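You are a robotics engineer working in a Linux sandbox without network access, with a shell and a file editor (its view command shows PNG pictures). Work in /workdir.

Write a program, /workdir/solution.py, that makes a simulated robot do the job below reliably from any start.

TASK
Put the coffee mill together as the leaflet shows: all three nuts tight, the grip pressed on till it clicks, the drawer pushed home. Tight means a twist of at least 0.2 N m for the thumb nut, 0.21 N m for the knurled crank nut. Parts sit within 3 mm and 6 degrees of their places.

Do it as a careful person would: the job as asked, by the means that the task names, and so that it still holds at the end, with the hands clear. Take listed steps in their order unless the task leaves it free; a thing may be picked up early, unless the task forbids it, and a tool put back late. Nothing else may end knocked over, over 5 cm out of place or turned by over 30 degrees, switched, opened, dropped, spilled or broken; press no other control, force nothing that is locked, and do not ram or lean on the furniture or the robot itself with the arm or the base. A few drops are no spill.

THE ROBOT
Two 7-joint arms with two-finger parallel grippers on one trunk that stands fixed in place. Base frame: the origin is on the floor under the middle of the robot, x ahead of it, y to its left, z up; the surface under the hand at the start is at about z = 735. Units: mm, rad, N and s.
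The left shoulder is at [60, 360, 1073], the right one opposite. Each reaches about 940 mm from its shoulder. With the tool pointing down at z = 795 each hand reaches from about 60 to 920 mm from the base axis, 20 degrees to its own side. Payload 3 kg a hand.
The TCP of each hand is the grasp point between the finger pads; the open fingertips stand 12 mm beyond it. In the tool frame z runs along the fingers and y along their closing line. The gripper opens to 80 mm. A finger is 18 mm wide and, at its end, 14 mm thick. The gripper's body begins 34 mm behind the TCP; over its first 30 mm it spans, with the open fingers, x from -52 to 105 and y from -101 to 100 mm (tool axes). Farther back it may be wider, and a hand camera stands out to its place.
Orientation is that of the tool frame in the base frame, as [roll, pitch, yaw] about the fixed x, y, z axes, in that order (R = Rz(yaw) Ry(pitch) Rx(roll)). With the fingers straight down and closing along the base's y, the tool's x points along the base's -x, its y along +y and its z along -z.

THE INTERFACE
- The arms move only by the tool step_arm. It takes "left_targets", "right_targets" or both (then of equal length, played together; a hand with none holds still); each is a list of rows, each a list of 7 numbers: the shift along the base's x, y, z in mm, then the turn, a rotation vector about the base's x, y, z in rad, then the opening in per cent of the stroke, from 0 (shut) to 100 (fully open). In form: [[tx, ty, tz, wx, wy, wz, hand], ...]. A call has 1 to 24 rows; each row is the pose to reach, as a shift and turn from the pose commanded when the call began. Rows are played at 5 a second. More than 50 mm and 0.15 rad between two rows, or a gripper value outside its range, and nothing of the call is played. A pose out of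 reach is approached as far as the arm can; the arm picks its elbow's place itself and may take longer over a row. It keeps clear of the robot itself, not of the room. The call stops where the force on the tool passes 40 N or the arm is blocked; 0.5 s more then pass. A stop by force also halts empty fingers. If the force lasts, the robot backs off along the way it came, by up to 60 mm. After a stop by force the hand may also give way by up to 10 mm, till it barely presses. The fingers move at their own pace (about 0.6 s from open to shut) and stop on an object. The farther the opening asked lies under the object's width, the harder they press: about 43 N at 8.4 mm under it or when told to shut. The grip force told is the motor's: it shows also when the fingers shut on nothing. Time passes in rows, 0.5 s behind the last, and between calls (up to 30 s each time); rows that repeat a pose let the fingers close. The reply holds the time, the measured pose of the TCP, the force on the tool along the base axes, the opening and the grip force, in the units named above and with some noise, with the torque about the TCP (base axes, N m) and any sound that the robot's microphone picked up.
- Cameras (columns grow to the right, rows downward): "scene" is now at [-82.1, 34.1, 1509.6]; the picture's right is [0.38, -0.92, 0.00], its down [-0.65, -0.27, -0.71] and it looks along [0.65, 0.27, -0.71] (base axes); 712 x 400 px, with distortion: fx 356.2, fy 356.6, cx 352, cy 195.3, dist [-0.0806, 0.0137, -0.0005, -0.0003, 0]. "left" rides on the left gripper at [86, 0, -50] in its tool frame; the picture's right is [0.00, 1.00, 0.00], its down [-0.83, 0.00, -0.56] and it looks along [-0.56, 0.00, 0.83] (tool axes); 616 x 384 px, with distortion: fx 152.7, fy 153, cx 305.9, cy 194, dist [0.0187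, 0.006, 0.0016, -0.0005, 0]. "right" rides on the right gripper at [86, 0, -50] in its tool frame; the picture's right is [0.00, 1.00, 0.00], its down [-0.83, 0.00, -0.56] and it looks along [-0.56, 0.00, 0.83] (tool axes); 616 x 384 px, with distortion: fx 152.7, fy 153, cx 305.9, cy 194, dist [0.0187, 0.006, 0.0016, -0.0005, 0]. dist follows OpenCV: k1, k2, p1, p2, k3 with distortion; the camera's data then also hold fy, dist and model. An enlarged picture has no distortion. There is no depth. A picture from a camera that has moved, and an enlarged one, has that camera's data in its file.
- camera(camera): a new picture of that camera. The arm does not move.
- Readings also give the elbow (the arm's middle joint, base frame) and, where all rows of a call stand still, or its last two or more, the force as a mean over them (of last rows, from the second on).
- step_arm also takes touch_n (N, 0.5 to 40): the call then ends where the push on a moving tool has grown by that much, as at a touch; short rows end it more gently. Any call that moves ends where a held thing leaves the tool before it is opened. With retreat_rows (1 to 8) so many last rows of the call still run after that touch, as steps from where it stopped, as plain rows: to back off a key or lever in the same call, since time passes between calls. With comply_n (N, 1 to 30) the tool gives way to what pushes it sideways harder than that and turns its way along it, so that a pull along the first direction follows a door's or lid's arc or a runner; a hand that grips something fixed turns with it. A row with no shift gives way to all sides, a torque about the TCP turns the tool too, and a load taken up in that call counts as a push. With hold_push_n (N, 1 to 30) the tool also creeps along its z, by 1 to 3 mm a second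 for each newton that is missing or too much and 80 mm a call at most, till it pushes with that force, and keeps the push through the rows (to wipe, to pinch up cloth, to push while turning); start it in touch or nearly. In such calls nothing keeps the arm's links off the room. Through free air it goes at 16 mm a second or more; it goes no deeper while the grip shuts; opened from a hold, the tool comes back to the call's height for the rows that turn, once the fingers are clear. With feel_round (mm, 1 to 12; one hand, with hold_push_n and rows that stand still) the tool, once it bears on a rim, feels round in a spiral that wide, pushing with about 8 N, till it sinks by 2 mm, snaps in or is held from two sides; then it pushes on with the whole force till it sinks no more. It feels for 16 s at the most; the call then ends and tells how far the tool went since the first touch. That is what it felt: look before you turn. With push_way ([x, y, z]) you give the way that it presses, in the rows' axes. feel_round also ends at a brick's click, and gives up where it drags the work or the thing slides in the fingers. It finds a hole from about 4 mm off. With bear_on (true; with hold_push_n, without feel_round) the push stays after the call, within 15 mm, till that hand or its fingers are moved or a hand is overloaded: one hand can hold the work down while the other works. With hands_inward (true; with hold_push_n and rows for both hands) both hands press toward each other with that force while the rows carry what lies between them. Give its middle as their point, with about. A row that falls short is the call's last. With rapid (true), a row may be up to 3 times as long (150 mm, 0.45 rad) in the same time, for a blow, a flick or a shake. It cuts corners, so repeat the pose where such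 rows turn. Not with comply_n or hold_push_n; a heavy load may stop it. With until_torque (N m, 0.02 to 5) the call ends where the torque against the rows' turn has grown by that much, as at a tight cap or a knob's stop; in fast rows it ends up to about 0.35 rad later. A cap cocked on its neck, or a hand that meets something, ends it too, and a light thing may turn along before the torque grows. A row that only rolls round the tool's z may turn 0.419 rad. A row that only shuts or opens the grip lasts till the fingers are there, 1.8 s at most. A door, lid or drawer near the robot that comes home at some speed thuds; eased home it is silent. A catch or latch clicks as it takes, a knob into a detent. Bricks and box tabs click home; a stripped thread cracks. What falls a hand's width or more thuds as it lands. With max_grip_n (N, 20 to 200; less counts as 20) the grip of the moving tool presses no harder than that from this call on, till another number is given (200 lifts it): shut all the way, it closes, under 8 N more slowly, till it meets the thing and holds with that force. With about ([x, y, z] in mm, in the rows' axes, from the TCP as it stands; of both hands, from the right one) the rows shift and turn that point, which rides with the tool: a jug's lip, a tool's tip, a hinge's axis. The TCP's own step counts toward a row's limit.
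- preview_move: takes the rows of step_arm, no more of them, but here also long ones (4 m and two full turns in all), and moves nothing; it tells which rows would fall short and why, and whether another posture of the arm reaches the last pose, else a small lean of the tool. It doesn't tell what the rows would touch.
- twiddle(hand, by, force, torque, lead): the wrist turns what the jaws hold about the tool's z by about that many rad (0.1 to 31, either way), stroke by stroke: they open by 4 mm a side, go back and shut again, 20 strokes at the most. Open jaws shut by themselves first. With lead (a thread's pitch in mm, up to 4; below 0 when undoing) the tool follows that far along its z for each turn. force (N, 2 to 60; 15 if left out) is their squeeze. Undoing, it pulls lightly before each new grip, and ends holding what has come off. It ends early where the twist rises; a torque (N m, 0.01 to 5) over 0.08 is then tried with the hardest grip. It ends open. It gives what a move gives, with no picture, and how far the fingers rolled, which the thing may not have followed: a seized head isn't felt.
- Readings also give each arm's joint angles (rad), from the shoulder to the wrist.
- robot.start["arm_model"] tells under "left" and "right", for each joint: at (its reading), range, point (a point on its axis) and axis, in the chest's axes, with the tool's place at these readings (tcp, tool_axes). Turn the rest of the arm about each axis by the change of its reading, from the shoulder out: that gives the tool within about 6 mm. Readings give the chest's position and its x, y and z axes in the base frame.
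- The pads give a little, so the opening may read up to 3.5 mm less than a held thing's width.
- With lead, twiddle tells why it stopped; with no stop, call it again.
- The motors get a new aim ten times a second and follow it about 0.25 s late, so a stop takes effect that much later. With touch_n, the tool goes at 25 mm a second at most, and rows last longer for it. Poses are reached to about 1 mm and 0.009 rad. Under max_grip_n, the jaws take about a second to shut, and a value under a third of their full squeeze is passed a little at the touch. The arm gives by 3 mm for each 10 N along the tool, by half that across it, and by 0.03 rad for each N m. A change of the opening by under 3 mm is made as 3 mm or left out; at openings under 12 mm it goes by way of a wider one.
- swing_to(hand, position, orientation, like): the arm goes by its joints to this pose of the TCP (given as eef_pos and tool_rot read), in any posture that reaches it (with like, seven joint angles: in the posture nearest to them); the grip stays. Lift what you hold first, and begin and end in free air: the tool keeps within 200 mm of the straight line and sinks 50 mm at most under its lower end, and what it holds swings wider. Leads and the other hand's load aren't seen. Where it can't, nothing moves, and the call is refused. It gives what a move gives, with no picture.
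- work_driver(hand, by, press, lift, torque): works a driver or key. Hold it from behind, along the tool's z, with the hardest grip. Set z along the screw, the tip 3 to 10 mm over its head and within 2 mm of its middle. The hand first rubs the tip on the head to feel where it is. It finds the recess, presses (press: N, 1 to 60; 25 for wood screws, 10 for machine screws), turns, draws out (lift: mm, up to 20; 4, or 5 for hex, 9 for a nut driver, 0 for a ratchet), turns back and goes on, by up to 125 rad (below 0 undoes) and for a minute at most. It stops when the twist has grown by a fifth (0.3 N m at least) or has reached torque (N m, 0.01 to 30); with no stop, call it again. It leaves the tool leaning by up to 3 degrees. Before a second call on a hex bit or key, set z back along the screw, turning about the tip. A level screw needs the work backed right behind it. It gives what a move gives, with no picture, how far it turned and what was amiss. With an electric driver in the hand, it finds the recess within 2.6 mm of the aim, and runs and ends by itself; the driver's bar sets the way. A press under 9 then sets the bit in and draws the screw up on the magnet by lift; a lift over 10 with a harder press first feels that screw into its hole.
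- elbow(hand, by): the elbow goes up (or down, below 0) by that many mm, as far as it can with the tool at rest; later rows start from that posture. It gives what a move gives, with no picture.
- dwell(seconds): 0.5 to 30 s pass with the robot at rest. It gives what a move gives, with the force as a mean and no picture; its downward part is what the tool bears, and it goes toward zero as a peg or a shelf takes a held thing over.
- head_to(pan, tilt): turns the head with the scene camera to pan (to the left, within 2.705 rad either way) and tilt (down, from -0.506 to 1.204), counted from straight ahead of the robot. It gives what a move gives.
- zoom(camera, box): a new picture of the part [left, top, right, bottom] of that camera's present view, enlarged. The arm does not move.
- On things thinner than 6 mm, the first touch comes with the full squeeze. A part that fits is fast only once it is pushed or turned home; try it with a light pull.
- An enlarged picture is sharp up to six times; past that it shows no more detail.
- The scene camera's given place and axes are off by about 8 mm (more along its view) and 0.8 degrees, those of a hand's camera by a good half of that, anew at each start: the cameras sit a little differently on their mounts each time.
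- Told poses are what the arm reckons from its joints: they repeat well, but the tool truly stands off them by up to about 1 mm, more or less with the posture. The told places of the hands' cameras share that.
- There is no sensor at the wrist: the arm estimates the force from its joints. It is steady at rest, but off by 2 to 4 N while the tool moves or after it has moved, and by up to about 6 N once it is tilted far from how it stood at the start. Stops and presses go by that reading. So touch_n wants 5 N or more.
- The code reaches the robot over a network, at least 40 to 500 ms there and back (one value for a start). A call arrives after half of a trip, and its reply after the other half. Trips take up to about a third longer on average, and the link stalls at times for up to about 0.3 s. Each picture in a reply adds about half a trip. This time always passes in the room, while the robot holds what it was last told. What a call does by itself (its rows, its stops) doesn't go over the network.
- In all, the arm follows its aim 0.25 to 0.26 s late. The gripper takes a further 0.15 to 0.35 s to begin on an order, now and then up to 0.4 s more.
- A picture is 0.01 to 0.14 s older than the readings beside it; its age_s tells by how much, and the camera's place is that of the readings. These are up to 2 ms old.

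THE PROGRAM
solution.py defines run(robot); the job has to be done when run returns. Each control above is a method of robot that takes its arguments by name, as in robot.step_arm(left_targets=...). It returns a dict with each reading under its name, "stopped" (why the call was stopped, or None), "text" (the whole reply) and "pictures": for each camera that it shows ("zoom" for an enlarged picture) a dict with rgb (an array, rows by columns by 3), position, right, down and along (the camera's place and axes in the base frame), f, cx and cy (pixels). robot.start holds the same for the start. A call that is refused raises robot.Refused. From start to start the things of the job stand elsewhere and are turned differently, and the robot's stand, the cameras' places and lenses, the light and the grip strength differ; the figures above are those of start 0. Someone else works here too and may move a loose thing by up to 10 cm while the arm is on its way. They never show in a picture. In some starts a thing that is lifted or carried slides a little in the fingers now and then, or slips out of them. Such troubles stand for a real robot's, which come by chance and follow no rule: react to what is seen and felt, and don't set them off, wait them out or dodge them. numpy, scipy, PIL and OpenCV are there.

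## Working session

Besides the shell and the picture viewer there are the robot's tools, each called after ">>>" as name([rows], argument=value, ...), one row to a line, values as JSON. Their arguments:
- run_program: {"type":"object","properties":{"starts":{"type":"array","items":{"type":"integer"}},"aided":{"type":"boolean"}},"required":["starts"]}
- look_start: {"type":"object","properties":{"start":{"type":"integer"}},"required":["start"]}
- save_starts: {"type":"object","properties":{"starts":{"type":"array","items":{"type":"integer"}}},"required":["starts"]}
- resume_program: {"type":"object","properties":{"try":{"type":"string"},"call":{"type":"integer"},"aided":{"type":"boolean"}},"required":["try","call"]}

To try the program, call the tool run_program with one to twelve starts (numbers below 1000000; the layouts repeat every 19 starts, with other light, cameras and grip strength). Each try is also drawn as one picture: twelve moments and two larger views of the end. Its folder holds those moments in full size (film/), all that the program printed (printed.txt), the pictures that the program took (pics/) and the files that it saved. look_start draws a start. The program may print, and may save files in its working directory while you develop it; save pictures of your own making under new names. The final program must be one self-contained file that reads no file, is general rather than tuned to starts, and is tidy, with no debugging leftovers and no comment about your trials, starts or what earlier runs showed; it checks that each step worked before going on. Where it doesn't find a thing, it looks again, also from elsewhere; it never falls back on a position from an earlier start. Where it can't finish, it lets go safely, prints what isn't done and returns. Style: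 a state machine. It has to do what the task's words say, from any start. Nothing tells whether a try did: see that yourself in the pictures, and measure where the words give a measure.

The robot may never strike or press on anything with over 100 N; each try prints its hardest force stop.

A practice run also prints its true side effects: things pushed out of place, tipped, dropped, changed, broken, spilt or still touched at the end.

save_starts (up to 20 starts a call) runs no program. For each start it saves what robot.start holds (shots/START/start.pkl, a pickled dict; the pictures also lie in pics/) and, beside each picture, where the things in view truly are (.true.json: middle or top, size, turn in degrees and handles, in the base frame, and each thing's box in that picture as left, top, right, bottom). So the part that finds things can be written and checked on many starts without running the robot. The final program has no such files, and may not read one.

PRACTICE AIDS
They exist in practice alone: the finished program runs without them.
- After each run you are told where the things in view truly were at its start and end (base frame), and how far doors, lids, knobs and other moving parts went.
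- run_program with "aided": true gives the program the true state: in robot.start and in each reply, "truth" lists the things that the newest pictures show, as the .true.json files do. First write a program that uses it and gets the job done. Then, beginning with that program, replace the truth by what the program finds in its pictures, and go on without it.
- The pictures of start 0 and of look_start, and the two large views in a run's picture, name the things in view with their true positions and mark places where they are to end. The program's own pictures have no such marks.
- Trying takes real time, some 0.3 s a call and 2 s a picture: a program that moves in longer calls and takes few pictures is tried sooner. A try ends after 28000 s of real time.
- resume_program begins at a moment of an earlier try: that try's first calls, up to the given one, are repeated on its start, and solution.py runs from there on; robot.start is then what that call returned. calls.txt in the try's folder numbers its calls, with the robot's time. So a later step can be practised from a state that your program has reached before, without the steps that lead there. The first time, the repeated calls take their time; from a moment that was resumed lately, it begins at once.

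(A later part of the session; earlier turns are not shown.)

```bash
cd /workdir; sed -n 275,548p src/g_job.py
```

```text
        """The shortest free slide over the table that brings the crank's end within the helping hand's reach."""
        case = self.things["case"]
        for far, aside in product(range(0, 160, 10), (0, -0.3, 0.3, -0.6, 0.6, -0.9, 0.9)):
            shift = -far * rot((0, 0, helper.bearing(case.T) + aside))[:2, 0]
            crank = flat(*shift) @ case.T @ STEPS["spindle"][1] @ STEPS["crank"][1]
            if self.crank_stop(helper, crank).cost < 3 and (far == 0 or self.slides_freely(shift)):
                return shift
        return np.zeros(2)

    def pushing_pose(self, arm, home):
        """The pose, in the drawer's frame, in which the shut fingertips best push on its knob."""
        cloud, found = self.cloud(self.things["drawer"]), []
        for yaw, lean in product(ROUND[abs(np.sin(ROUND)) > 0.6], (0.3, 0.45, 0.6, 0.75, 0.9)):
            T = pose(turn=rot((lean, 0, 0))) @ hold(yaw=yaw)
            T = pose(KNOB - fingertips(T, (0, 1, 0))) @ T
            found.append(Plan(2 * abs(np.cos(yaw)) + trouble_at(arm, home @ T, 0, cloud, 3, (0,))
                              + trouble_at(arm, home @ flat(y=-DRAWER_HELD - 20) @ T, 0, cloud, 3), arm, goal=T))
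        if best_of(found).arm is None:
            raise Trouble("the hand has no room in front of the drawer")
        return best_of(found).goal

    # ------------------------------------------------------------ looking over the table

    def survey(self, ahead, aside):
        """Finds the table's top and what stands on it, from three stations high over it."""
        camera = camera_pose(self.robot.start["pictures"]["scene"])
        middle = camera[1, 3] + camera[1, 2] * (TABLE - camera[2, 3]) / camera[2, 2]
        main, other = self.arms if middle > 0 else self.arms[::-1]
        stations, wides = [], []
        for arm, offset in ((other, -310), (main, 390), (main, 40)):
            arm.move(arm.over(arm.T, TABLE + 350), flat(ahead, middle + main.sign * (offset + aside), TABLE + 350) @ DOWN, rest=1)
            arm.calibrated = arm.calibrated or arm.calibrate()
            stations.append(arm.overlook())
            wides.append([arm.zoom(arm.lens.centre + (0, 50), 0.55)])
            if arm is other:
                arm.move(raised(arm.T, arm.rest[2, 3] - arm.T[2, 3]), arm.rest)
        chart = Chart(stations, (320, middle - 780), (960, middle + 780))
        wide = Chart(wides, (500, middle - 700), (1010, middle + 800))
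        self.top = chart.table_top()
        chart.allowed = inside_by(self.top, chart.cells) > 8
        found = {kind: facing(T, stations) for kind, T in chart.find(["case"], 2)}
        if not found:
            raise Trouble("the case is not to be seen")
        wide.explain(SHAPES["case"], found["case"])
        found.update(wide.find(["leaflet"], 5))
        if "leaflet" not in found:
            raise Trouble("the leaflet is not to be seen")
        chart.explain(SHAPES["leaflet"], found["leaflet"])
        found.update(chart.find(["drawer", "hopper", "bridge", "stand", "crank", "ring"], 3))
        found.update(chart.find(["thumb1", "thumb2", "grip", "knurled"], 5, chart.clutter(5)))
        if "stand" in found:
            found.update(block=found["stand"], spindle=raised(found["stand"], BLOCK))
        self.things = {name: Thing(name, found.get(name, found["case"])) for name in ("case", "leaflet", "block", *STEPS)}
        self.missing = [self.things[name] for name in STEPS if name not in found]
        for part in self.missing:
            part.T = [*chart.guesses("stand" if part.kind == "spindle" else part.kind, 1), part.T][0]

    def seek(self, thing):
        """Looks for a thing, first round its last place and then all over the table; tells whether it was found."""
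        arms, earlier, tried = [arm for arm in self.arms if arm.load] or self.arms, [], []
        if thing.kind == "spindle" and self.identify(arms, thing, middle_of(thing.shape, raised(self.things["block"].T, BLOCK))):
            return True
        (x0, y0), (x1, y1) = self.top.min(0), self.top.max(0)
        spots = [thing.middle[:2]] * 3 + [self.things["case"].T[:2, 3]] * 2
        spots += [(x0 + 0.4 * (x1 - x0), y) for y in np.linspace(y0 + 120, y1 - 120, 5)]
        spots += [(x0 + 0.3 * (x1 - x0), y) for y in np.linspace(y1 - 240, y0 + 240, 4)]
        for spot in spots:
            arm = self.vantage(arms, np.r_[spot, TABLE], 320, earlier)
            if arm:
                views = arm.overlook()
                earlier.append(views[0])
                if self.spot_mill(views) if thing.kind == "case" else self.spot_part(arms, thing, views, np.array(spot), tried):
                    return True
        return False

    def spot_mill(self, views):
        case, shape = self.things["case"], self.mill()[0]
        for most in (6, 30):
            starts = search(shape, case.T, views, XY, 120, 3, [about(case.T, (0, 0, a * 0.05)) for a in range(-most, most + 1)])
            T, share = best_fit(shape, starts[:2], views, ON_TABLE)
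            if share > 0.55:
                self.shift_mill(T)
                return True
        return False

    def spot_part(self, arms, part, views, around, tried):
        """Tries what no known thing explains in these views as the part, and looks closely at the likeliest places."""
        chart = Chart([views], around - 260, around + 260)
        chart.allowed = inside_by(self.top, chart.cells) > 12
        in_block = part.kind == "spindle" and part.width is None
        for thing in self.standing(*[self.things["block"]] * in_block):
            chart.explain(thing.shape, thing.T)
        spots = chart.clutter(6) + [middle_of(part.shape, T) * (1, 1, 0) + (0, 0, TABLE)
                                    for T in chart.guesses("stand" if part.kind == "spindle" else part.kind, 2)]
        rated = [(score - np.linalg.norm(spot[:2] - around) / 1200, middle_of(part.shape, T) if score > 0.3 else spot)
                 for spot in spots for score, T in recognise(part.kind, spot, views, 12 + part.radius / 3, 2.5)[:1]]
        before = len(tried)
        for _, point in sorted(rated, key=lambda pair: -pair[0]):
            near = [np.linalg.norm(point - other) < 12 + part.radius / 2 for other in tried]
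            if len(tried) < before + 3 and sum(near) < 2 and not any(near[before:]):
                tried.append(point)
                if self.identify(arms, part, point):
                    return True
        return False

    def identify(self, arms, part, point):
        """Looks closely at a point from two sides; tells whether the part is there, and takes its pose."""
        reach = part.radius
        arm = self.vantage(arms, point, 70 + reach)
        if arm is None:
            return False
        first, spot = self.view(arm, point, reach + 22, part), np.r_[point[:2], TABLE]
        fits = recognise(part.kind, spot, [first], 14, 1)[:3]
        if all(score < 0.65 for score, _ in fits):
            fits += recognise(part.kind, spot, [first], 8 + reach / 2, 2, leaning=True)[:3]
        score, T = max(fits, key=lambda fit: fit[0], default=(0, part.T))
        point = middle_of(part.shape, T)
        arm = score > SURE[part.kind] - 0.03 and self.vantage(arms, point, 70 + reach, [first])
        if not arm:
            return False
        score, T = confirm(part.kind, [T for score, T in fits if score > 0.29], first, self.view(arm, point, reach + 22, part))
        if score > SURE[part.kind]:
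            part.T, part.sighted = T, True
            if part.kind == "spindle" and tilt_of(T) < 0.05:
                self.things["block"].T = raised(T, -BLOCK)
        return score > SURE[part.kind]

    # ------------------------------------------------------------ close looks

    def view(self, arm, point, radius, *subjects):
        """A close picture round a point, with all that may hide the subjects."""
        view = arm.picture(point, radius)
        if arm.load:
            arm.load.T = arm.T @ arm.load.held
        view.blinds += [(thing.shape, thing.T) for thing in self.standing(*subjects) if np.linalg.norm(thing.T[:2, 3] - point[:2]) < 220]
        return view

    def portrait(self, arm, thing, T):
        ends = thing.shape.ends
        radius = np.linalg.norm(ends[1] - ends[0]) * 0.36 + (32 if thing.kind == "knurled" else 8)
        return self.view(arm, apply(T, ends.mean(0)), radius, thing)

    def locate(self, arm, thing, earlier=()):
        """Measures where a loose thing stands; earlier views of it make that finer."""
        view, shape = self.portrait(arm, thing, thing.T), thing.shape
        turns = spins(thing.kind, thing.T)[:1 if thing.sighted else None]
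        T, share = settle(shape, search(shape, thing.T, [view], XY, 4 if earlier else 14, 1, turns)[0], [view])
        if share < 0.45 or not thing.sighted and not tinted(thing.kind, T, [view]):
            raise Lost(thing)
        if earlier and np.linalg.norm((T - thing.T)[:3, 3]) < 1.5:
            T, share = settle(shape, T, [*earlier, view], (4, 3, 2.5))
        thing.T, thing.sighted = T, True
        return view

    def check_load(self, arm):
        """Measures how the load now lies in the fingers."""
        part = arm.load
        if not arm.holds():
            raise Lost(part, "has left the fingers")
        T = arm.T @ part.held
        view = self.portrait(arm, part, T)
        pivot = arm.T @ pose((0, 0, 5))
        pinched = part.kind == "hopper"
        spread = (3, 0.6, 3, 0.1, 0.1, 0.1) if pinched else IN_HAND
        _, unmoved = refine(part.shape, T, [view], FIXED, pivot, reaches=(2.5, 2.5))
        found, share = refine(part.shape, T, [view], spread, pivot)
        if max(share, unmoved) < 0.85 * part.share:
            others = (-0.1, 0, 0.1) if pinched else (0,)
            turns = [about(pivot, (a, b, c)) for a in others for b in np.arange(-6, 7) * 0.06 for c in others]
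            starts = search(part.shape, T, [view], arm.T[:3, [0, 2]].T, 8, 1, turns)[:3]
            found, share = best_fit(part.shape, [found] + starts, [view], spread, pivot)
        if max(share, unmoved) < 0.5 * part.share:
            raise Awry(f"the {part.kind} lies awry in the fingers")
        if share > unmoved + 0.06:
            part.held = inv(arm.T) @ found
        part.T = arm.T @ part.held

    def mill(self):
        """The shape of the case with the parts that stand still on it, and these things."""
        mounted = [thing for thing in self.things.values() if thing.on_mill and thing.kind not in ("crank", "grip")]
        return Solid(*[Placed(thing.shape, inv(self.things["case"].T) @ thing.T) for thing in mounted]), mounted

    def sight_mill(self, arm, point):
        """Measures where the mill now stands, from a picture that holds its middle and a point."""
        case, (shape, mounted) = self.things["case"], self.mill()
        middle = apply(case.T, (0, 0, DECK))
        view = self.view(arm, (point + middle) / 2, 55 + np.linalg.norm(point - middle) / 3, *mounted)
        spread = (2, 2, 0.25, 0.001, 0.001, 0.03)
        T, share = refine(shape, case.T, [view], spread)
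        if share < 0.68:
            starts = search(shape, case.T, [view], XY, 15, 1.5, [about(case.T, (0, 0, a * 0.04)) for a in range(-4, 5)])
            T, share = best_fit(shape, [T] + starts[:2], [view], spread)
        if share < 0.5:
            raise Lost(case)
        self.shift_mill(T)
        case.sighted = True

    def shift_mill(self, T):
        change = T @ inv(self.things["case"].T)
        for thing in self.things.values():
            if thing.on_mill:
                thing.T = change @ thing.T

    def sight_seat(self, arm, part):
        """Measures where a part's seat now is."""
        base = self.base(part)
        point = (base.T @ STEPS[part.name][1])[:3, 3] + (0, 0, 12)
        self.sight_mill(arm, point)
        if base.kind == "crank" or part.kind == "crank" and arm.load:
            radius, step = (45, 0.02) if base.kind == "crank" else (17, 0.05)
            view = self.view(arm, point, radius, base)
            starts = search(base.shape, base.T, [view], XY, 0.5, 0.5, [about(base.T, (0, 0, a * step)) for a in range(-15, 16)])
            T, share = best_fit(base.shape, starts[:3], [view], (0.3, 0.3, 0.3, 0.005, 0.005, 1.5 * step))
            if share < 0.4:
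                raise Trouble(f"the {base.kind} is not to be seen")
            base.T = T

    def inspect(self, arm, part, seat):
        """Measures how far out of its seat a part that was let go stands."""
        self.sight_seat(arm, part)
        seat = self.base(part).T @ seat
        way = -seat[:3, 1] if part.kind == "drawer" else seat[:3, 2]
        out = max((part.T - seat)[:3, 3] @ way, 0)
        start = pose(way * out / 2) @ seat @ flat(yaw=yaw_of(inv(seat) @ part.T))
        view = self.portrait(arm, part, start)
        spread = (0.7, 3, 0.7, 0.01, 0.01, 0.02) if part.kind == "drawer" else ON_SEAT
        droops = [about(start, (0, a, 0)) for a in np.arange(0, 0.19 if part.kind == "crank" else 0.01, 0.02)]
        turns = spins(part.kind, start) if part.kind == "spindle" else droops
        starts = search(part.shape, start, [view], (way, 0 * way), out / 2 + 4, 1, turns)
        T, share = best_fit(part.shape, starts[:2], [view], spread)
        note(f"inspect {part.name} {share:.2f}", inv(seat) @ T)
        if share < 0.42:
            raise Lost(part, "is not in its seat")
        part.T = T
        return (T - seat)[:3, 3] @ way

    def look_again(self, arm, part, seat):
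        """Looks from other sides for a part that was not seen in its seat; tells whether it is there."""
        earlier = [arm.picture(part.middle, 50)]
        for _ in range(2):
            with suppress(Lost):
                if self.vantage([arm], part.middle, 110, earlier):
                    earlier.append(arm.picture(part.middle, 50))
                    self.inspect(arm, part, seat)
                    return True
        return False

    # ------------------------------------------------------------ handling

    def get_clear(self, arm):
        """Lifts a hand from whatever it was doing; a drawer is first drawn out of the case."""
        part, case = arm.load, self.things["case"]
        if arm.off(arm.rest) > 30:
            if not part:
                arm.jaws(min(max(arm.opening, arm.width + 10), 80))
            elif part.kind == "drawer":
                x, y, z = (inv(case.T @ STEPS["drawer"][1]) @ arm.T @ part.held)[:3, 3]
                if abs(x) < 15 and z < 15 and -100 < y < 0:
                    arm.go(flat(*(-100 - y) * case.T[:2, 1]) @ arm.T, pace=5)
            arm.go(arm.over(arm.T, TABLE + 230), pace=12)
        self.free_crank(self.other(arm))

    def hover(self, part, grasp, extra=0):
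        """The hand's pose over a grasp, with the fingertips just clear of the part."""
        T = part.T @ grasp.T
        return raised(T, part.cloud[:, 2].max() + 18 - T[2, 3] + extra)

    def approach(self, arm, part, grasp):
        """Looks closely at a part and what the hand will pass; returns the view and how far any of them was off."""
        arm.opening = grasp.width + 15
        self.travel(arm, self.hover(part, grasp, 60))
        near = [thing for thing in self.standing(part, self.things["leaflet"]) if not thing.sighted
                and np.delete(gaps(arm, part.T @ grasp.T, arm.opening, thing.cloud), -4).min() < 14]
        before = [thing.cloud for thing in (part, *near)]
```

```bash
cd /workdir; cat src/h_states.py; cat src/d_arm.py
```

```text
# ---------------------------------------------------------------- the state machine

class State(Enum):
    SURVEY = auto()     # look over the table and find every thing
    CHOOSE = auto()     # take the leaflet's next step and plan it
    FETCH = auto()      # look at the part closely and pick it up
    RELAY = auto()      # set it down so that it can be taken up better
    SHOVE = auto()      # tip it back onto its foot, or push it to where a hand can get at it
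    FIT = auto()        # bring it onto its seat
    FASTEN = auto()     # tighten it, press it on or push it home
    CHECK = auto()      # see that it sits
    SLIDE = auto()      # slide the mill to where both hands reach it
    ALIGN = auto()      # turn the crank to where the leaflet shows it
    RECOVER = auto()    # get clear after something went wrong
    SEARCH = auto()     # look for a thing that is missing
    FINISH = auto()     # let go and park the arms


class Job(Skills):
    MOST_SETBACKS, MOST_STATES = 24, 300

    def __init__(self, robot):
        super().__init__(robot)
        self.part, self.plan, self.setbacks = None, Plan(np.inf), 0
        self.unfinished = State.SURVEY      # the state to take up again after a setback

    def run(self):
        state = State.SURVEY
        for _ in range(self.MOST_STATES):
            try:
                state = getattr(self, "on_" + state.name.lower())()
            except (Trouble, ValueError) as trouble:
                print(f"{state.name.lower()}: {trouble}")
                if isinstance(trouble, Lost):
                    self.miss(trouble.thing)
                self.setbacks += 1
                state = State.RECOVER if self.setbacks < self.MOST_SETBACKS else State.FINISH
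            if state is State.FINISH:
                break
        self.on_finish()

    def miss(self, thing):
        if thing not in self.missing:
            self.missing.append(thing)

    def on_survey(self):
        self.survey(*((480, 0), (540, 60), (430, -60))[self.setbacks % 3])
        self.unfinished = None
        return State.CHOOSE

    def on_choose(self):
        if self.missing:
            return State.SEARCH
        if self.unfinished:
            return self.unfinished
        self.part = next((self.things[name] for name in STEPS if not self.things[name].done), None)
        if self.part is None:
            return State.FINISH
        self.plan = self.make_plan(self.part)
        return State.FETCH if self.plan.arm else State.SHOVE

    def on_shove(self):
        tree = cKDTree(self.part.cloud)
        loose = [thing for thing in self.standing() if thing.handling and not thing.on_mill and (thing.kind != "spindle" or tipped(thing.T))]
        near = sorted((thing for thing in loose if tree.query(thing.cloud)[0].min() < 45), key=lambda thing: thing is not self.part)
        means = [(self.part, self.topple_plan)] * bool(tipped(self.part.T) and self.part.kind != "spindle")
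        means += [(thing, self.shove_plan) for thing in near] + [(self.things["case"], self.give_way_plan)]
        for thing, planner in means:
            self.plan = planner(thing)
            if self.plan.arm:
                self.shove(self.plan.arm, thing, self.plan.goal)
                self.miss(thing)
                self.miss(self.part)
                return State.CHOOSE
        raise Lost(self.part, "is out of reach")

    def on_fetch(self):
        _, arm, grasp, _, direct = self.plan
        view, off = self.approach(arm, self.part, grasp)
        if off > 4:
            return State.CHOOSE
        self.pick(arm, self.part, grasp, view)
        return State.FIT if direct else State.RELAY

    def on_relay(self):
        self.unfinished = None
        self.set_down(self.plan.arm, self.plan.goal)
        if tilt_of(self.part.T) > 0.01:
            self.miss(self.part)
        return State.CHOOSE

    def on_fit(self):
        arm, kind, self.snapped = self.plan.arm, self.part.kind, False
        (self.slide_in if kind == "drawer" else self.lower)(arm, self.plan.goal)
        self.release(arm, 20 if kind == "drawer" else 9)
        self.unfinished = State.FASTEN if kind in ("thumb", "knurled", "grip", "drawer") else State.CHECK
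        over_posts = TABLE + 185 - arm.T[2, 3] if kind in ("ring", "spindle") else 0
        arm.move(raised(arm.T, max(45 if kind == "drawer" else 30, over_posts)), pace=12)
        return State.CHOOSE

    def on_fasten(self):
        (_, arm, grasp, seat, _), part = self.plan, self.part
        if part.kind == "drawer":
            self.push_home(arm, part, seat)
        elif part.kind == "grip":
            self.press_on(arm, part, seat, grasp)
        elif part.kind == "thumb":
            self.tighten(arm, part, seat @ flat(yaw=yaw_of(grasp.T @ DOWN)), self.twiddle, 7)
        else:
            helper, spindle = self.other(arm), self.base(part)
            self.sight_crank(arm)
            self.block_crank(helper)
            seat = STEPS[part.name][1] @ flat(yaw=helper.bearing(spindle.T) + PI - yaw_of(spindle.T))
            self.tighten(arm, part, seat, partial(self.ratchet, []), 36)
        return State.CHECK

    def on_check(self):
        part, base = self.part, self.base(self.part)
        out, lean = (4, 0.2) if part.kind == "crank" else (2.6, 0.09)
        if self.inspect(self.plan.arm, part, self.plan.goal) > out or tilt_of(part.T) > lean:
            self.unfinished = State.FASTEN if self.unfinished is State.FASTEN else None
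            raise Trouble(f"the {part.kind} does not sit")
        turn = wrap(yaw_of(inv(base.T) @ part.T), PI / 2 if part.kind == "spindle" else 2 * PI)
        part.T = base.T @ STEPS[part.name][1] @ flat(yaw=turn)
        part.on_mill = part.done = True
        self.unfinished = dict(thumb2=State.SLIDE, knurled=State.ALIGN, drawer=State.ALIGN).get(part.name)
        return State.CHOOSE

    def on_slide(self):
        shift = self.mill_shift(self.other(self.plan.arm))
        if shift.any():
            self.drag_mill(self.plan.arm, shift)
        else:
            self.unfinished = None
        return State.CHOOSE

    def on_align(self):
        self.free_crank(self.other(self.plan.arm))
        self.plan = Plan(0, min(self.arms, key=lambda arm: np.linalg.norm(arm.shoulder - self.things["case"].middle)))
        self.align_crank(self.plan.arm)
        self.unfinished = None
        return State.CHOOSE

    def on_recover(self):
        for arm in self.arms:
            if arm.load and not arm.holds():
                arm.load.T = arm.T @ arm.load.held
                self.miss(arm.load)
                arm.load.held = arm.load = self.unfinished = None
        arm = self.plan.arm
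        if arm:
            self.get_clear(arm)
        if arm and arm.load:
            self.unfinished = State.FIT if self.plan.direct else State.RELAY
            plan = self.way_down(arm)
            if plan.arm and arm.load.kind != "spindle":
                self.plan, self.unfinished = plan, State.RELAY
                return State.RELAY
        return State.CHOOSE

    def on_search(self):
        thing = self.missing[0]
        seated = thing is self.part and self.unfinished in (State.FASTEN, State.CHECK)
        if not (seated and self.look_again(self.plan.arm, thing, self.plan.goal)):
            if seated:
                self.unfinished = None
            if not self.seek(thing):
                print(f"search: the {thing.kind} is not to be found")
                return State.FINISH
        self.missing.remove(thing)
        return State.CHOOSE

    def on_finish(self):
        for arm in sorted(self.arms, key=lambda arm: arm is not self.plan.arm) if self.things else ():
            with suppress(Trouble):
                self.get_clear(arm)
                if arm.load and arm.holds() and self.way_down(arm).arm:
                    self.set_down(arm, self.way_down(arm).goal)
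            with suppress(Trouble):
                self.park(arm)
        undone = [name for name in STEPS if name not in self.things or not self.things[name].done]
        undone += ["laying the crank along the bridge"] * (self.unfinished is State.ALIGN)
        print("Not done: " + ", ".join(undone) if undone else "The mill is put together.")


def run(robot):
    Job(robot).run()


# ---------------------------------------------------------------- the arms

UPPER_ARM, FOREARM, WRIST_BACK, WRIST_ASIDE = 326.6, 392.8, 207.0, 88.0
TWIST_MIDDLE, TWIST_RANGE = -0.785, 2.86
REST_JOINTS = [-0.9, -0.6, 0.0, 2.5, 0.0, 1.3, -0.9]


def square_to(v, axis):
    return v - (v @ axis) * axis


class Arm:
    def __init__(self, job, side):
        self.job, self.side = job, side
        self.sign = 1 if side == "left" else -1
        start = job.robot.start
        self.lens = View(start["pictures"][side])
        self.shoulder = start["chest position"] + np.array(start["arm_model"][side]["point"][0]) @ start["chest axes"]
        self.mount = inv(self.T) @ self.lens.T
        self.rest = flat(270, self.sign * 650, 1150) @ DOWN
        self.opening = self.width
        self.load, self.calibrated = None, False
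        self.missed = []        # poses that it set out for and did not reach
        self.cramped = False    # whether a move has fallen short since it was last parked

    def read(self, name):
        return self.job.reading[f"{self.side}_{name}"]

    @property
    def T(self):
        return pose(self.read("eef_pos"), Rotation.from_euler("xyz", self.read("tool_rot")).as_matrix())

    @property
    def width(self):
        return self.read("grip_width")

    @property
    def force(self):
        return np.array(self.read("wrist_force"))

    def holds(self):
        return abs(self.width - self.load.width) < 2.5

    def posture(self, T):
        """Elbow, wrist, spare reach, forearm roll and wrist twist (from mid-range) with the elbow up."""
        z, knuckle = T[:3, 2], apply(T, (0, 0, -WRIST_BACK))
        level = unit((knuckle - self.shoulder) * (1, 1, 0))
        hinge = np.cross((0, 0, 1), level)
        out = ahead = unit(np.cross(z, hinge))
        for _ in range(5):
            wrist = knuckle - WRIST_ASIDE * out
            far = np.linalg.norm(wrist - self.shoulder)
            hinge = unit(np.cross((0, 0, 1), wrist - self.shoulder))
            rise = np.arccos(np.clip((UPPER_ARM ** 2 + far ** 2 - FOREARM ** 2) / (2 * UPPER_ARM * far), -1, 1))
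            elbow = self.shoulder + rot(-rise * hinge) @ (wrist - self.shoulder) * UPPER_ARM / far
            found = unit(square_to(rot(0.212 * hinge) @ (wrist - elbow), z))
            out = unit(out + found * np.sign(found @ ahead))
        roll = np.arccos(np.clip(np.cross(out, z) @ hinge, -1, 1))
        twist = wrap(self.sign * np.arctan2(-out @ T[:3, 1], -out @ T[:3, 0]) - TWIST_MIDDLE)
        return elbow, wrist, UPPER_ARM + FOREARM - far, roll, twist

    def bearing(self, T):
        return np.arctan2(T[1, 3] - self.shoulder[1], T[0, 3] - self.shoulder[0])

    def over(self, T, height):
        """A pose lifted to at least that height, and drawn in on the way if the arm would be too stretched."""
        rise = max(0, height - T[2, 3])
        inward = np.clip(18 - self.posture(raised(T, rise))[2], 0, rise / 3)
        return flat(*-inward * rot((0, 0, self.bearing(T)))[:2, 0], rise) @ T

    def between(self, A, B, pace=45.0, swing=0.14):
        """Poses from A to B that turn the way the wrist can go."""
        yaws = [yaw_of(T @ DOWN) for T in (A, B)]
        leans = [rotvec((flat(yaw=-yaw) @ T @ DOWN)[:3, :3]) for yaw, T in zip(yaws, (A, B))]
        turn = wrap(yaws[1] - yaws[0])
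        if abs(turn) > 0.2:
            wanted = self.sign * (self.posture(B)[4] - self.posture(A)[4]) + wrap(self.bearing(B) - self.bearing(A))
            turn += 2 * PI * round((wanted - turn) / (2 * PI))
        angle = abs(turn) + np.linalg.norm(leans[1] - leans[0])
        n = max(1, int(np.ceil(max(np.linalg.norm(B[:3, 3] - A[:3, 3]) / pace, angle / swing))))
        return [flat(*(A[:3, 3] + s * (B[:3, 3] - A[:3, 3])), yaws[0] + s * turn)
                @ pose(turn=rot(leans[0] + s * (leans[1] - leans[0]))) @ DOWN for s in np.arange(1, n + 1) / n]

    def rows(self, poses, origin):
        return [[float(v) for v in (*(T[:3, 3] - origin[:3, 3]), *rotvec(T[:3, :3] @ origin[:3, :3].T),
                                    np.clip(self.opening / 0.8, 0, 100))] for T in poses]

    def play(self, poses, **options):
        """Runs through the poses; returns why it stopped early, or None."""
        origin = self.T
        for k in range(0, len(poses), 20):
            part = poses[k:k + 20]
            stop = self.job.call("step_arm", **{f"{self.side}_targets": self.rows(part, origin)}, **options)["stopped"]
            if stop:
                return stop
            origin = part[-1]
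        return None

    def go(self, *goals, pace=45.0, swing=0.14, rest=0, **options):
        poses = [self.T]
        for goal in goals:
            poses += self.between(poses[-1], goal, pace, swing)
        return self.play(poses[1:] + poses[-1:] * rest, **options)

    def off(self, goal):
        """How far the tool is from a pose, with a degree counted as two mm."""
        error = inv(goal) @ self.T
        return max(np.linalg.norm(error[:3, 3]), 115 * np.linalg.norm(rotvec(error[:3, :3])))

    def move(self, *goals, within=3.0, **options):
        """A move through free air that has to arrive."""
        stop = self.go(*goals, **options)
        for _ in range(3):
            if stop or not within < self.off(goals[-1]) < 25:
                break
            stop = self.go(goals[-1], **options)
        if stop or self.off(goals[-1]) > within:
            if not self.load or self.holds():
                self.missed.append(goals[-1])
                self.cramped = not stop
            raise Trouble(f"the {self.side} arm did not arrive ({stop or 'it fell short'})")

    def jaws(self, opening, **options):
        self.opening = opening
        self.play([self.T], **options)

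    def unwind(self):
        """Rolls the open hand about its own axis to the middle part of the wrist's range."""
        twist = self.read("joint angles")[6] - TWIST_MIDDLE
        excess = twist - np.clip(twist, -1.5, 1.5)
        self.play([flat(*self.T[:3, 3], -self.sign * excess * s) @ pose(turn=self.T[:3, :3]) for s in np.linspace(0.1, 1, 10)])

    def raise_elbow(self):
        """Brings an elbow that has sunk sideways back to the top."""
        for _ in range(2):
            if 0.3 < abs(self.read("joint angles")[2]) < 1.2:
                self.job.call("elbow", hand=self.side, by=300)

    def swing(self, goal, like):
        """Takes the arm by its joints through free air to a pose, in the posture nearest to these joint angles."""
        stop = self.job.call("swing_to", hand=self.side, position=goal[:3, 3].tolist(), like=like,
                             orientation=Rotation.from_matrix(goal[:3, :3]).as_euler("xyz").tolist())["stopped"]
        note(f"swung {self.read('joint angles')}", self.T)
        if stop:
            raise Trouble(f"the {self.side} arm did not arrive ({stop})")

    def stretch_to(self, goal):
        """Swings to a pose with elbow and wrist in one upright plane, in which the wrist can pass through straight."""
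        like = [float(-self.sign * self.bearing(goal)), 0.6, 0.0, 1.5, 0.0, 0.2, 0.0]
        try:
            self.swing(goal, like)
        except Trouble:
            self.swing(self.rest, REST_JOINTS)
            self.swing(goal, like)

    def zoom(self, middle, size):
        """An enlarged picture round a pixel; `size` is its share of the whole view."""
        half = self.lens.size / 2 * np.clip(size, 1 / 6, 0.99)
        middle = np.clip(middle, half + 0.01, self.lens.size - half - 0.01)
        shot = self.job.call("zoom", camera=self.side, box=[float(v) for v in (*(middle - half), *(middle + half))])
        return View(shot["pictures"]["zoom"], self.T @ self.mount, [(Solid(*hand_shape(self.width).pieces[:9]), self.T)])

    def picture(self, point, radius):
        """An enlarged picture of what lies within a radius of a point."""
        q = apply(inv(self.T @ self.mount), point)
        ray = q[:2] / q[2]
        k1, k2 = self.lens.dist[:2]
        middle = ray * (1 + k1 * (ray @ ray) + k2 * (ray @ ray) ** 2) * self.lens.f + self.lens.centre
        return self.zoom(middle, self.lens.f[1] * radius * np.hypot(1, ray[1]) / q[2] / (self.lens.size[1] / 2))

    def overlook(self):
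        """Four enlarged pictures that together cover the table under the hand."""
        return [self.zoom(self.lens.centre + (right, down), 0.29) for down in (-87, 0) for right in (-82, 82)]

    def calibrate(self):
        """Finds where the camera truly sits, from the look of the open finger pads."""
        pads = pad_edges(self.width - 0.15)

        def outline(view, T):
            return pads[view.inside(view.project(apply(T, pads[:, :3])))]

        for radius, span in ((30, 18), (19, 6)):
            views = [self.picture(apply(self.T, (0, side * (self.width / 2 + 5), 0)), radius) for side in (-1, 1)]
            for view in views:
                view.T = self.mount
            steps = np.linspace(-span, span, 25)
            shifts = np.stack(np.meshgrid(steps, steps, steps), -1).reshape(-1, 3)
            scores = sum(agreement(view, outline(view, np.eye(4))[::3], shifts, 6) for view in views)
            T, share = snap(outline, pose(shifts[scores.argmax()]), views, [3] * 3 + [0.008] * 3, (10, 7, 5, 3, 2.5, 2.5))
            if share > 0.6:
                self.mount = inv(T) @ self.mount
        return share > 0.6
```

```bash
cd /workdir; ls runs/063_start65 runs/063_start63; for s in 63 64 65 66 68 70 71; do echo "== $s"; cat runs/063_start$s/printed.txt | head -40; done; cat dev/base.py; cat dev/t_find.py | head -60; cat mk.sh; cat mkfinal.py
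```

```text
runs/063_start63:
calls.txt
film
film.png
pics
printed.txt
solution.py

runs/063_start65:
calls.txt
film
film.png
pics
printed.txt
solution.py
== 63
fit: the left arm did not arrive (stopped in row 4 (left hand): the held thing left the tool; the commanded pose is now the measured one)
search: the thumb is not to be found
Not done: thumb2, crank, knurled, grip, drawer
== 64
survey: the right arm did not arrive (it fell short)
survey: the right arm did not arrive (it fell short)
survey: the right arm did not arrive (it fell short)
survey: the right arm did not arrive (it fell short)
survey: the right arm did not arrive (it fell short)
survey: the right arm did not arrive (it fell short)
survey: the right arm did not arrive (it fell short)
survey: the right arm did not arrive (it fell short)
survey: the right arm did not arrive (it fell short)
survey: the right arm did not arrive (it fell short)
survey: the right arm did not arrive (it fell short)
survey: the right arm did not arrive (it fell short)
survey: the right arm did not arrive (it fell short)
survey: the right arm did not arrive (it fell short)
survey: the right arm did not arrive (it fell short)
survey: the right arm did not arrive (it fell short)
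survey: the right arm did not arrive (it fell short)
survey: the right arm did not arrive (it fell short)
survey: the right arm did not arrive (it fell short)
survey: the right arm did not arrive (it fell short)
survey: the right arm did not arrive (it fell short)
survey: the right arm did not arrive (it fell short)
survey: the right arm did not arrive (it fell short)
survey: the right arm did not arrive (it fell short)
Not done: ring, spindle, hopper, bridge, thumb1, thumb2, crank, knurled, grip, drawer
== 65
fetch: the crank is not where it was
fasten: the knurled nut does not come tight
The mill is put together.
== 66
fasten: the knurled nut does not come tight
fetch: the grip is not where it was
The mill is put together.
== 68
fetch: the ring is not where it was
fetch: the left arm did not arrive (stopped in row 3 (left hand): the held thing left the tool; the commanded pose is now the measured one)
fit: the left arm did not arrive (stopped in row 14 (left hand): the held thing left the tool; the commanded pose is now the measured one)
relay: the right arm did not arrive (stopped in row 5 (right hand): the held thing left the tool; the commanded pose is now the measured one)
fit: the drawer does not go into the case
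fit: the left arm did not arrive (stopped in row 9 (left hand): the held thing left the tool; the commanded pose is now the measured one)
fit: the drawer does not go into the case
The mill is put together.
== 70
fetch: the grip is not where it was
fasten: the left arm did not arrive (it fell short)
fasten: the left arm did not arrive (it fell short)
fasten: the left arm did not arrive (it fell short)
fasten: the left arm did not arrive (it fell short)
fasten: the left arm did not arrive (it fell short)
The mill is put together.
== 71
The mill is put together.
import sys,os
src=''.join(open(f'/workdir/src/{n}').read() for n in sorted(os.listdir('/workdir/src')) if n.endswith('.py'))
exec(compile(src,'src','exec'))
_r=refine
exec(compile(open('/workdir/dev/common.py').read(),'common','exec'))
refine=_r; print=_print
def draw(view,items,s=1.5,gap=7):
    im=cv2.resize(view.rgb[...,::-1],None,fx=s,fy=s,interpolation=cv2.INTER_CUBIC)
    for shape,T in items:
        E=view.outline(shape,T,gap/view.scale(T[:3,3]))
        for u in view.project(apply(T,E[:,:3])): cv2.circle(im,(int((u[0]+.5)*s*8-4),int((u[1]+.5)*s*8-4)),7,(255,0,255),-1,cv2.LINE_AA,3)
    return im
class Fake: pass
def fake_job(n):
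    r=Fake(); r.start=pickle.load(open(f'/workdir/shots/{n}/start.pkl','rb')); j=Job(r); j.things=from_truth(all_truth(n))
    return j
def loadfit(p):
    kind,rgb,f,c,cam,T,rd=pickle.load(open(p,'rb'))
    v=View(dict(rgb=rgb,f=f[0],fy=f[1],cx=c[0],cy=c[1]),cam)
    hs=[(pose(rd[s+'_eef_pos'],Rotation.from_euler('xyz',rd[s+'_tool_rot']).as_matrix()),rd[s+'_grip_width']) for s in('left','right')]
    H,w=min(hs,key=lambda h:np.linalg.norm(h[0][:3,3]-cam[:3,3])); v.blinds=[(Solid(*hand_shape(w).pieces[:9]),H)]; v.hand=H; v.w=w
    return kind,v,T
def mkview(v):
    w=View(dict(rgb=v[0],f=v[1][0],fy=v[1][1],cx=v[2][0],cy=v[2][1]),v[3]); w.blinds=[(Solid(*hand_shape(v[5]).pieces[:9]),v[4])]; return w
exec(open('/workdir/dev/bundle.py').read())
import glob
LOG=[]
def note(tag,T): LOG.append((tag,T))
def load(n):
    mid,views,back,cal=pickle.load(open(glob.glob(f'/workdir/runs/0[12][90]_start{n}/survey.pkl')[0],'rb'))
    vs=[mkview(v) for v in views]
    return mid,[vs[k:k+4] for k in (0,4,8)],[[mkview(v)] for v in back]
def offline_survey(n):
    mid,st,back=load(n); j=fake_job(n); st=iter(st); back=iter(back)
    for a in j.arms: a.move=lambda *a,**k:None; a.calibrated=True; a.overlook=lambda:next(st); a.zoom=lambda *a:next(back)[0]
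    j.survey(480,0); return j
if __name__=='__main__':
  for n in map(int,sys.argv[1:]):
    LOG.clear(); t0=time.time(); j=offline_survey(n); tr=from_truth(all_truth(n))
    s=f'{n} '+' '.join(t.split()[1][:2]+t.split()[2][2:] for t,_ in LOG)+f' missing {[t.name for t in j.missing]} |'
    for k,t in j.things.items():
        if k=='leaflet': s+=f' le({t.T[0,3]:.0f},{t.T[1,3]:.0f},{np.degrees(yaw_of(t.T)):.0f})'; continue
        d,o=min(((np.linalg.norm(o.T[:2,3]-t.T[:2,3]),o) for o in tr.values() if o.kind==t.kind),key=lambda x:x[0])
        e=abs(np.degrees(wrap(yaw_of(t.T)-yaw_of(o.T),2*PI if k=='case' else PERIODS.get(k,1e-3))))
        if d>5 or e>4: s+=f' {k} d{d:.0f} e{e:.0f}'
    pickle.dump(({k:t.T for k,t in j.things.items()},j.top),open(f'/workdir/dev/got{n}.pkl','wb'))
    print(s,f'{time.time()-t0:.0f}s',flush=True)
#!/bin/bash
cd /workdir; cat src/*.py dev/common.py "$@" > solution.py; python3 -m py_compile solution.py
import glob,re
s=''.join(open(f).read() for f in sorted(glob.glob('/workdir/src/*.py')))
s=''.join(l for l in s.splitlines(True) if not l.strip().startswith('note('))
open('/workdir/solution.py','w').write(s); compile(s,'s','exec'); print(len(s.splitlines()),'lines')
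```

```bash
cd /workdir; cat src/e_plan.py; cat dev/t_turn.py; cat dev/t_end.py; cat dev/t_pat.py
```

```text
# ---------------------------------------------------------------- room for the hand

def to_segment(P, a, b):
    along = np.clip((P - a) @ (b - a) / ((b - a) @ (b - a)), 0, 1)
    return np.linalg.norm(P - a - along[:, None] * (b - a), axis=1)


def over_table(T, opening):
    return T[2, 3] - TABLE + min((piece.ends * T[2, :3]).min(0).sum() for piece in hand_shape(opening).pieces)


def fingertips(T, way):
    """The point of the shut fingertips that leads when they move that way."""
    corners = apply(T, corners_of(Box(8.5, 12, (0, 11.5))))
    return corners[corners @ way > (corners @ way).max() - 1].mean(0)


def gaps(arm, T, opening, cloud, load=None):
    """The least distance from each piece of the hand, the arm and its load to the points and the table."""
    elbow, wrist = arm.posture(T)[:2]
    pieces = hand_shape(opening).pieces
    local = apply(inv(T), cloud)
    near = local[(abs(local - (25, 0, -75)) < (115, 135, 120)).all(1)]
    found = [piece.distance(near).min(initial=50) for piece in pieces]
    found.append(over_table(T, opening))
    high = cloud[cloud[:, 2] > min(wrist[2], T[2, 3] + 100) - 90]
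    for a, b in ((apply(T, (0, 0, -170)), apply(T, (0, 0, -230))), (apply(T, (0, 0, -WRIST_BACK)), wrist), (wrist, elbow)):
        found.append(to_segment(high, a, b).min(initial=200) - 62)
    if load is not None:
        found.append(Box(*SHAPES[load.kind].ends.T).distance(apply(inv(load.held), local)).min(initial=50))
    return np.array(found)


def strain(arm, T):
    """How awkward a pose is for the arm; infinite when it is out of reach."""
    _, _, spare, roll, twist = arm.posture(T)
    if spare < 6 or abs(twist) > TWIST_RANGE - 0.15 - 0.25 * roll or roll > 1.25 or spare > 490:
        return np.inf
    missed = sum(2 + 6 * (abs(T - other)[:3, :3].max() < 0.3) for other in arm.missed if np.linalg.norm((T - other)[:2, 3]) < 60)
    return (max(0, 50 - spare) / 22) ** 2 + (twist / 2.6) ** 4 + (roll / 0.9) ** 2 + missed


def trouble_at(arm, T, opening, cloud, least, rises=(0, 45, 100)):
    """The cost of coming down to a pose: strain and tight places."""
    cost = max(strain(arm, raised(T, rise)) for rise in (0, rises[-1]))
    if np.isfinite(cost):
        room = np.min([gaps(arm, raised(T, rise), opening, cloud) for rise in rises], 0)
        if np.delete(room, -4).min() < least or room[-4] < 0.5:
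            return np.inf
        cost += (np.maximum(0, 1 - room / 14) ** 2).sum() * 3
    return cost


def route(arm, goal, cloud):
    """The ends of a straight way from over the tool to over a pose, at the lowest height that is clear."""
    start = arm.T
    lowest = min(TABLE + 175, np.inf if np.linalg.norm((goal - start)[:2, 3]) > 100 else start[2, 3])
    for height in np.arange(max(goal[2, 3], lowest), TABLE + 440, 20):
        A, B = arm.over(start, height), arm.over(goal, height)
        room = [gaps(arm, T, max(arm.opening, arm.width), cloud, arm.load).min()
                for T in [A] + arm.between(A, B, 20, 0.15)]
        if min(room) >= min(22, max(6, min(room[0], room[-1]) - 1)):
            return A, B
    raise Trouble("no clear way for the arm")
import json,glob,numpy as np,sys
# start: nut start (x,y,yaw), case (x,y,yaw) at end, spindle yaw end, nut yaw end
def go(run,R):
  for s,(n,c,sp,ne) in R.items():
    fs=sorted(glob.glob(f'/workdir/runs/{run}_start{s}/pics/*zoom.json'),key=lambda f:int(f.split('/')[-1].split('_')[0]))
    P=[]
    for f in fs:
        j=json.load(open(f)); r,d,a=[np.array(j[k]) for k in('right','down','along')]
        x=-.83*d-.56*a; z=-.56*d+.83*a
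        P.append((int(f.split('/')[-1].split('_')[0]),np.array(j['position'])-86*x+50*z,np.degrees(np.arctan2(r[1],r[0]))))
    k=[i for i,p in enumerate(P) if np.linalg.norm(p[1]-(n[0],n[1],751))<14]
    if not k: print(s,'no pick'); continue
    k=k[0]; m=next(i for i in range(k,len(P)) if np.linalg.norm(P[i][1]-(c[0],c[1],926))<10)
    relay=[p[0] for p in P[k+1:m] if p[1][2]<765]
    y=n[2]+P[m][2]-P[k][2]; rel1=ne-sp; sp0=c[2]+90*round((sp-c[2])/90)
    print(s,P[k][0],P[m][0],relay,'total',round(2160+((y-sp0)-rel1)%360))
if __name__=='__main__':
  go('063',{60:((493,245,175),(767,333,-124),-138,-36),61:((550,149,-94),(670,388,26),-167,65),62:((725,-81,-129),(684,387,-92),-103,99),
65:((419,186,-142),(483,440,2),-102,-111),66:((699,1,120),(587,387,32),-164,136),67:((544,75,7),(699,340,-167),-179,-172),68:((693,148,-164),(523,400,176),-107,2),
69:((565,207,-123),(642,372,-39),-128,-86),70:((472,282,-27),(609,481,-88),-100,123),71:((466,98,119),(615,408,-2),-93,146)})
import numpy as np
# case(x,y,yaw) ring(x,y,yaw) spindle hopper bridge(x,y,yaw) crank(x,y,yaw) drawer(x,y,yaw) thumbA thumbB knurled grip
R={48:[(696,341,-167),(696,341,13),(697,342),(696,341),(697,342,-167),(658,332,-166),(691,362,-167),(755,355),(638,327),(696,341),(617,321)],
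49:[(525,400,177),(524,400,-3),(524,400),(523,401),(524,400,-3),(483,404,175),(527,422,177),(584,397),(465,404),(522,400),(440,407)],
50:[(640,371,-39),(640,371,-39),(640,371),(639,371),(640,371,141),(671,345,-40),(626,355,-39),(594,409),(687,333),(641,370),(704,317)],
51:[(598,483,-91),(598,484,-91),(597,484),(598,485),(598,484,90),(597,444,-90),(576,483,-91),(599,543),(597,423),(597,483),(597,401)],
52:[(616,408,-2),(615,409,-2),(616,407),(615,410),(615,408,178),(656,406,-2),(614,386,-2),(556,410),(675,406),(617,407),(699,405)],
53:[(667,394,-176),(667,394,4),(667,394),(667,393),(667,394,-177),(626,391,-175),(666,416,-176),(608,390),(727,398),(666,394),(584,388)],
54:[(648,449,-89),(648,449,91),(648,448),(648,450),(648,449,-90),(648,408,-89),(626,448,-89),(647,509),(649,389),(648,448),(649,366)],
55:[(665,-118,-15),(664,-118,-15),(665,-118),(663,-120),(664,-119,165),(704,-128,-14),(659,-140,-15),(607,-103),(722,-134),(666,-119),(745,-139)],
56:[(755,194,-26),(755,194,-26),(755,194),(754,193),(755,194,154),(792,176,-26),(745,174,-26),(701,221),(809,168),(756,194),(830,157)],
57:[(547,466,179),(546,467,179),(546,466),(546,466),(546,467,-1),(505,466,-179),(547,488,179),(607,465),(487,468),(544,466),(462,465)],
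58:[(788,287,-105),(788,287,-104),(787,286),(788,287),(788,286,-104),(777,247,-105),(767,293,-105),(803,345),(773,229),(787,285),(766,206)],
59:[(626,311,-162),(626,311,18),(626,311),(627,311),(626,312,-162),(588,298,-162),(619,332,-162),(683,329),(568,293),(625,311),(547,285)]}
d=lambda a:np.array([np.cos(np.radians(a)),np.sin(np.radians(a))]); n=np.linalg.norm
print('start ring spin hopp brid drawer thumbs | on its carrier: crank knurl grip | from case: crank knurl grip | deg crank')
for s,(c,r,sp,h,b,cr,dr,t1,t2,k,g) in R.items():
    C=np.array(c[:2],float); P=lambda p:np.array(p[:2],float); hub=P(cr)-39.7*d(cr[2])
    th=max(min(n(P(t)-C-e*60*d(c[2])) for e in(-1,1)) for t in(t1,t2))
    print(s,*[f'{v:4.1f}' for v in(n(P(r)-C),n(P(sp)-C),n(P(h)-C),n(P(b)-C),n(P(dr)-C-22.3*d(c[2]-90)),th)],'|',*[f'{v:4.1f}' for v in(n(hub-sp),n(P(k)-sp),n(P(g)-hub-81.7*d(cr[2])))],'|',*[f'{v:4.1f}' for v in(n(P(cr)-C-39.7*d(c[2])),n(P(k)-C),n(P(g)-C-81.7*d(c[2])))],'|',(cr[2]-c[2]+180)%360-180)
import sys,itertools
for d in sys.argv[1:]:
    L=[l.split() for l in open(d+'/calls.txt') if l[0].isdigit()]
    k=max([i for i,l in enumerate(L) if l[3]=='twiddle'],default=0)
    k=next((i for i in range(k,len(L)) if L[i][3]=='swing_to'),None)
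    if k is None: continue
    s=''
    for name,g in itertools.groupby(L[k:],key=lambda l:l[3]):
        g=list(g)
        s+={'step_arm':str(len(g)),'zoom':'.'*len(g),'swing_to':f' SW@{g[0][0]} ','elbow':'e'}.get(name,name)
    print(d[-2:],s)
```

```bash
cd /workdir; python3 dev/t_pat.py runs/063_start70 runs/063_start65 runs/063_start66 runs/063_start71 runs/063_start69 runs/063_start60 runs/063_start61; head -5 runs/063_start70/calls.txt; grep -n -i "short" runs/063_start70/calls.txt | head
```

```text
70  SW@349 4..76..76..60..19..10..12..10..10..10..10..12..10..10..10..12..10....7..7..2.1.3....2.1.2.1.2.1.2...2.3...5...2.1.2.1.2..2..34....1..3
65  SW@306 4..76..76..16..16..10..10..10..10..10..9..9..9..9..9..9..9..9..9..9..9..9..9..9..9..9..9..9..9..9..9..9..9..9..9..9..18..1 SW@872 4..11..9..10..10..9..9..9..9..9..9..9..9..9..9..10..9..10..9..10..9..9....6..7..7..2.1.2.1.1...26.2...22.1...6.3...6...2.1.2.1.2..2..1..2..1..2..8....1..3
66  SW@266 5..76..76..30..10..10..22..15..9..9..9..10..9..9..11..9..9..11..11..9..9..11..11..11..9..11..9..9..9..9..9..9..9..9..9..9..18..1 SW@871 4..11..9..9..9..9..9..12..9..9..9..9....6..8..2.1.3....2.2.2.1.2.1.1...2.3...5...2.1.2.1.2.5.1.2.1.2..2..9....1..3
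71  SW@361 3e1..76..76..18..30..28..12..12..12..10..12..12..12..12..10..12..12..13..10..12..10..12..12..12..12..12..10..12..10..12..12....7..8..2.1.2.1.2...4.3...6...1e2.1.2.1.3.8.1.2.1.2..2..1..2..9....1..3
69  SW@265 4..76..76..28..16..10..10..10..8..8..8..8..8..8..8..8..8..8....7..7..2.1.2.1.1...4.3...6...2.1.2.1.3..2..10....1..3
60  SW@273 4..76..76..58..13..13..12..12..10..10..10..12..10..10..10..10..10....6..7..2.1.2.1.2...2.3...6...2.1.2.1.2.5.1.2.1.2..2..7....1..3
61  SW@278 4..76..28..28..76..22..13..12..13..9..9..9..10..10..10..10..12..10..10....6..8..2.1.2.1.2...2.3...6...2.1.2.1.3.6.1.2.1.2..2..8....1..3
1 1.4 s step_arm
2 1.5 s zoom
3 1.6 s zoom
4 2.0 s zoom
5 2.1 s zoom
```

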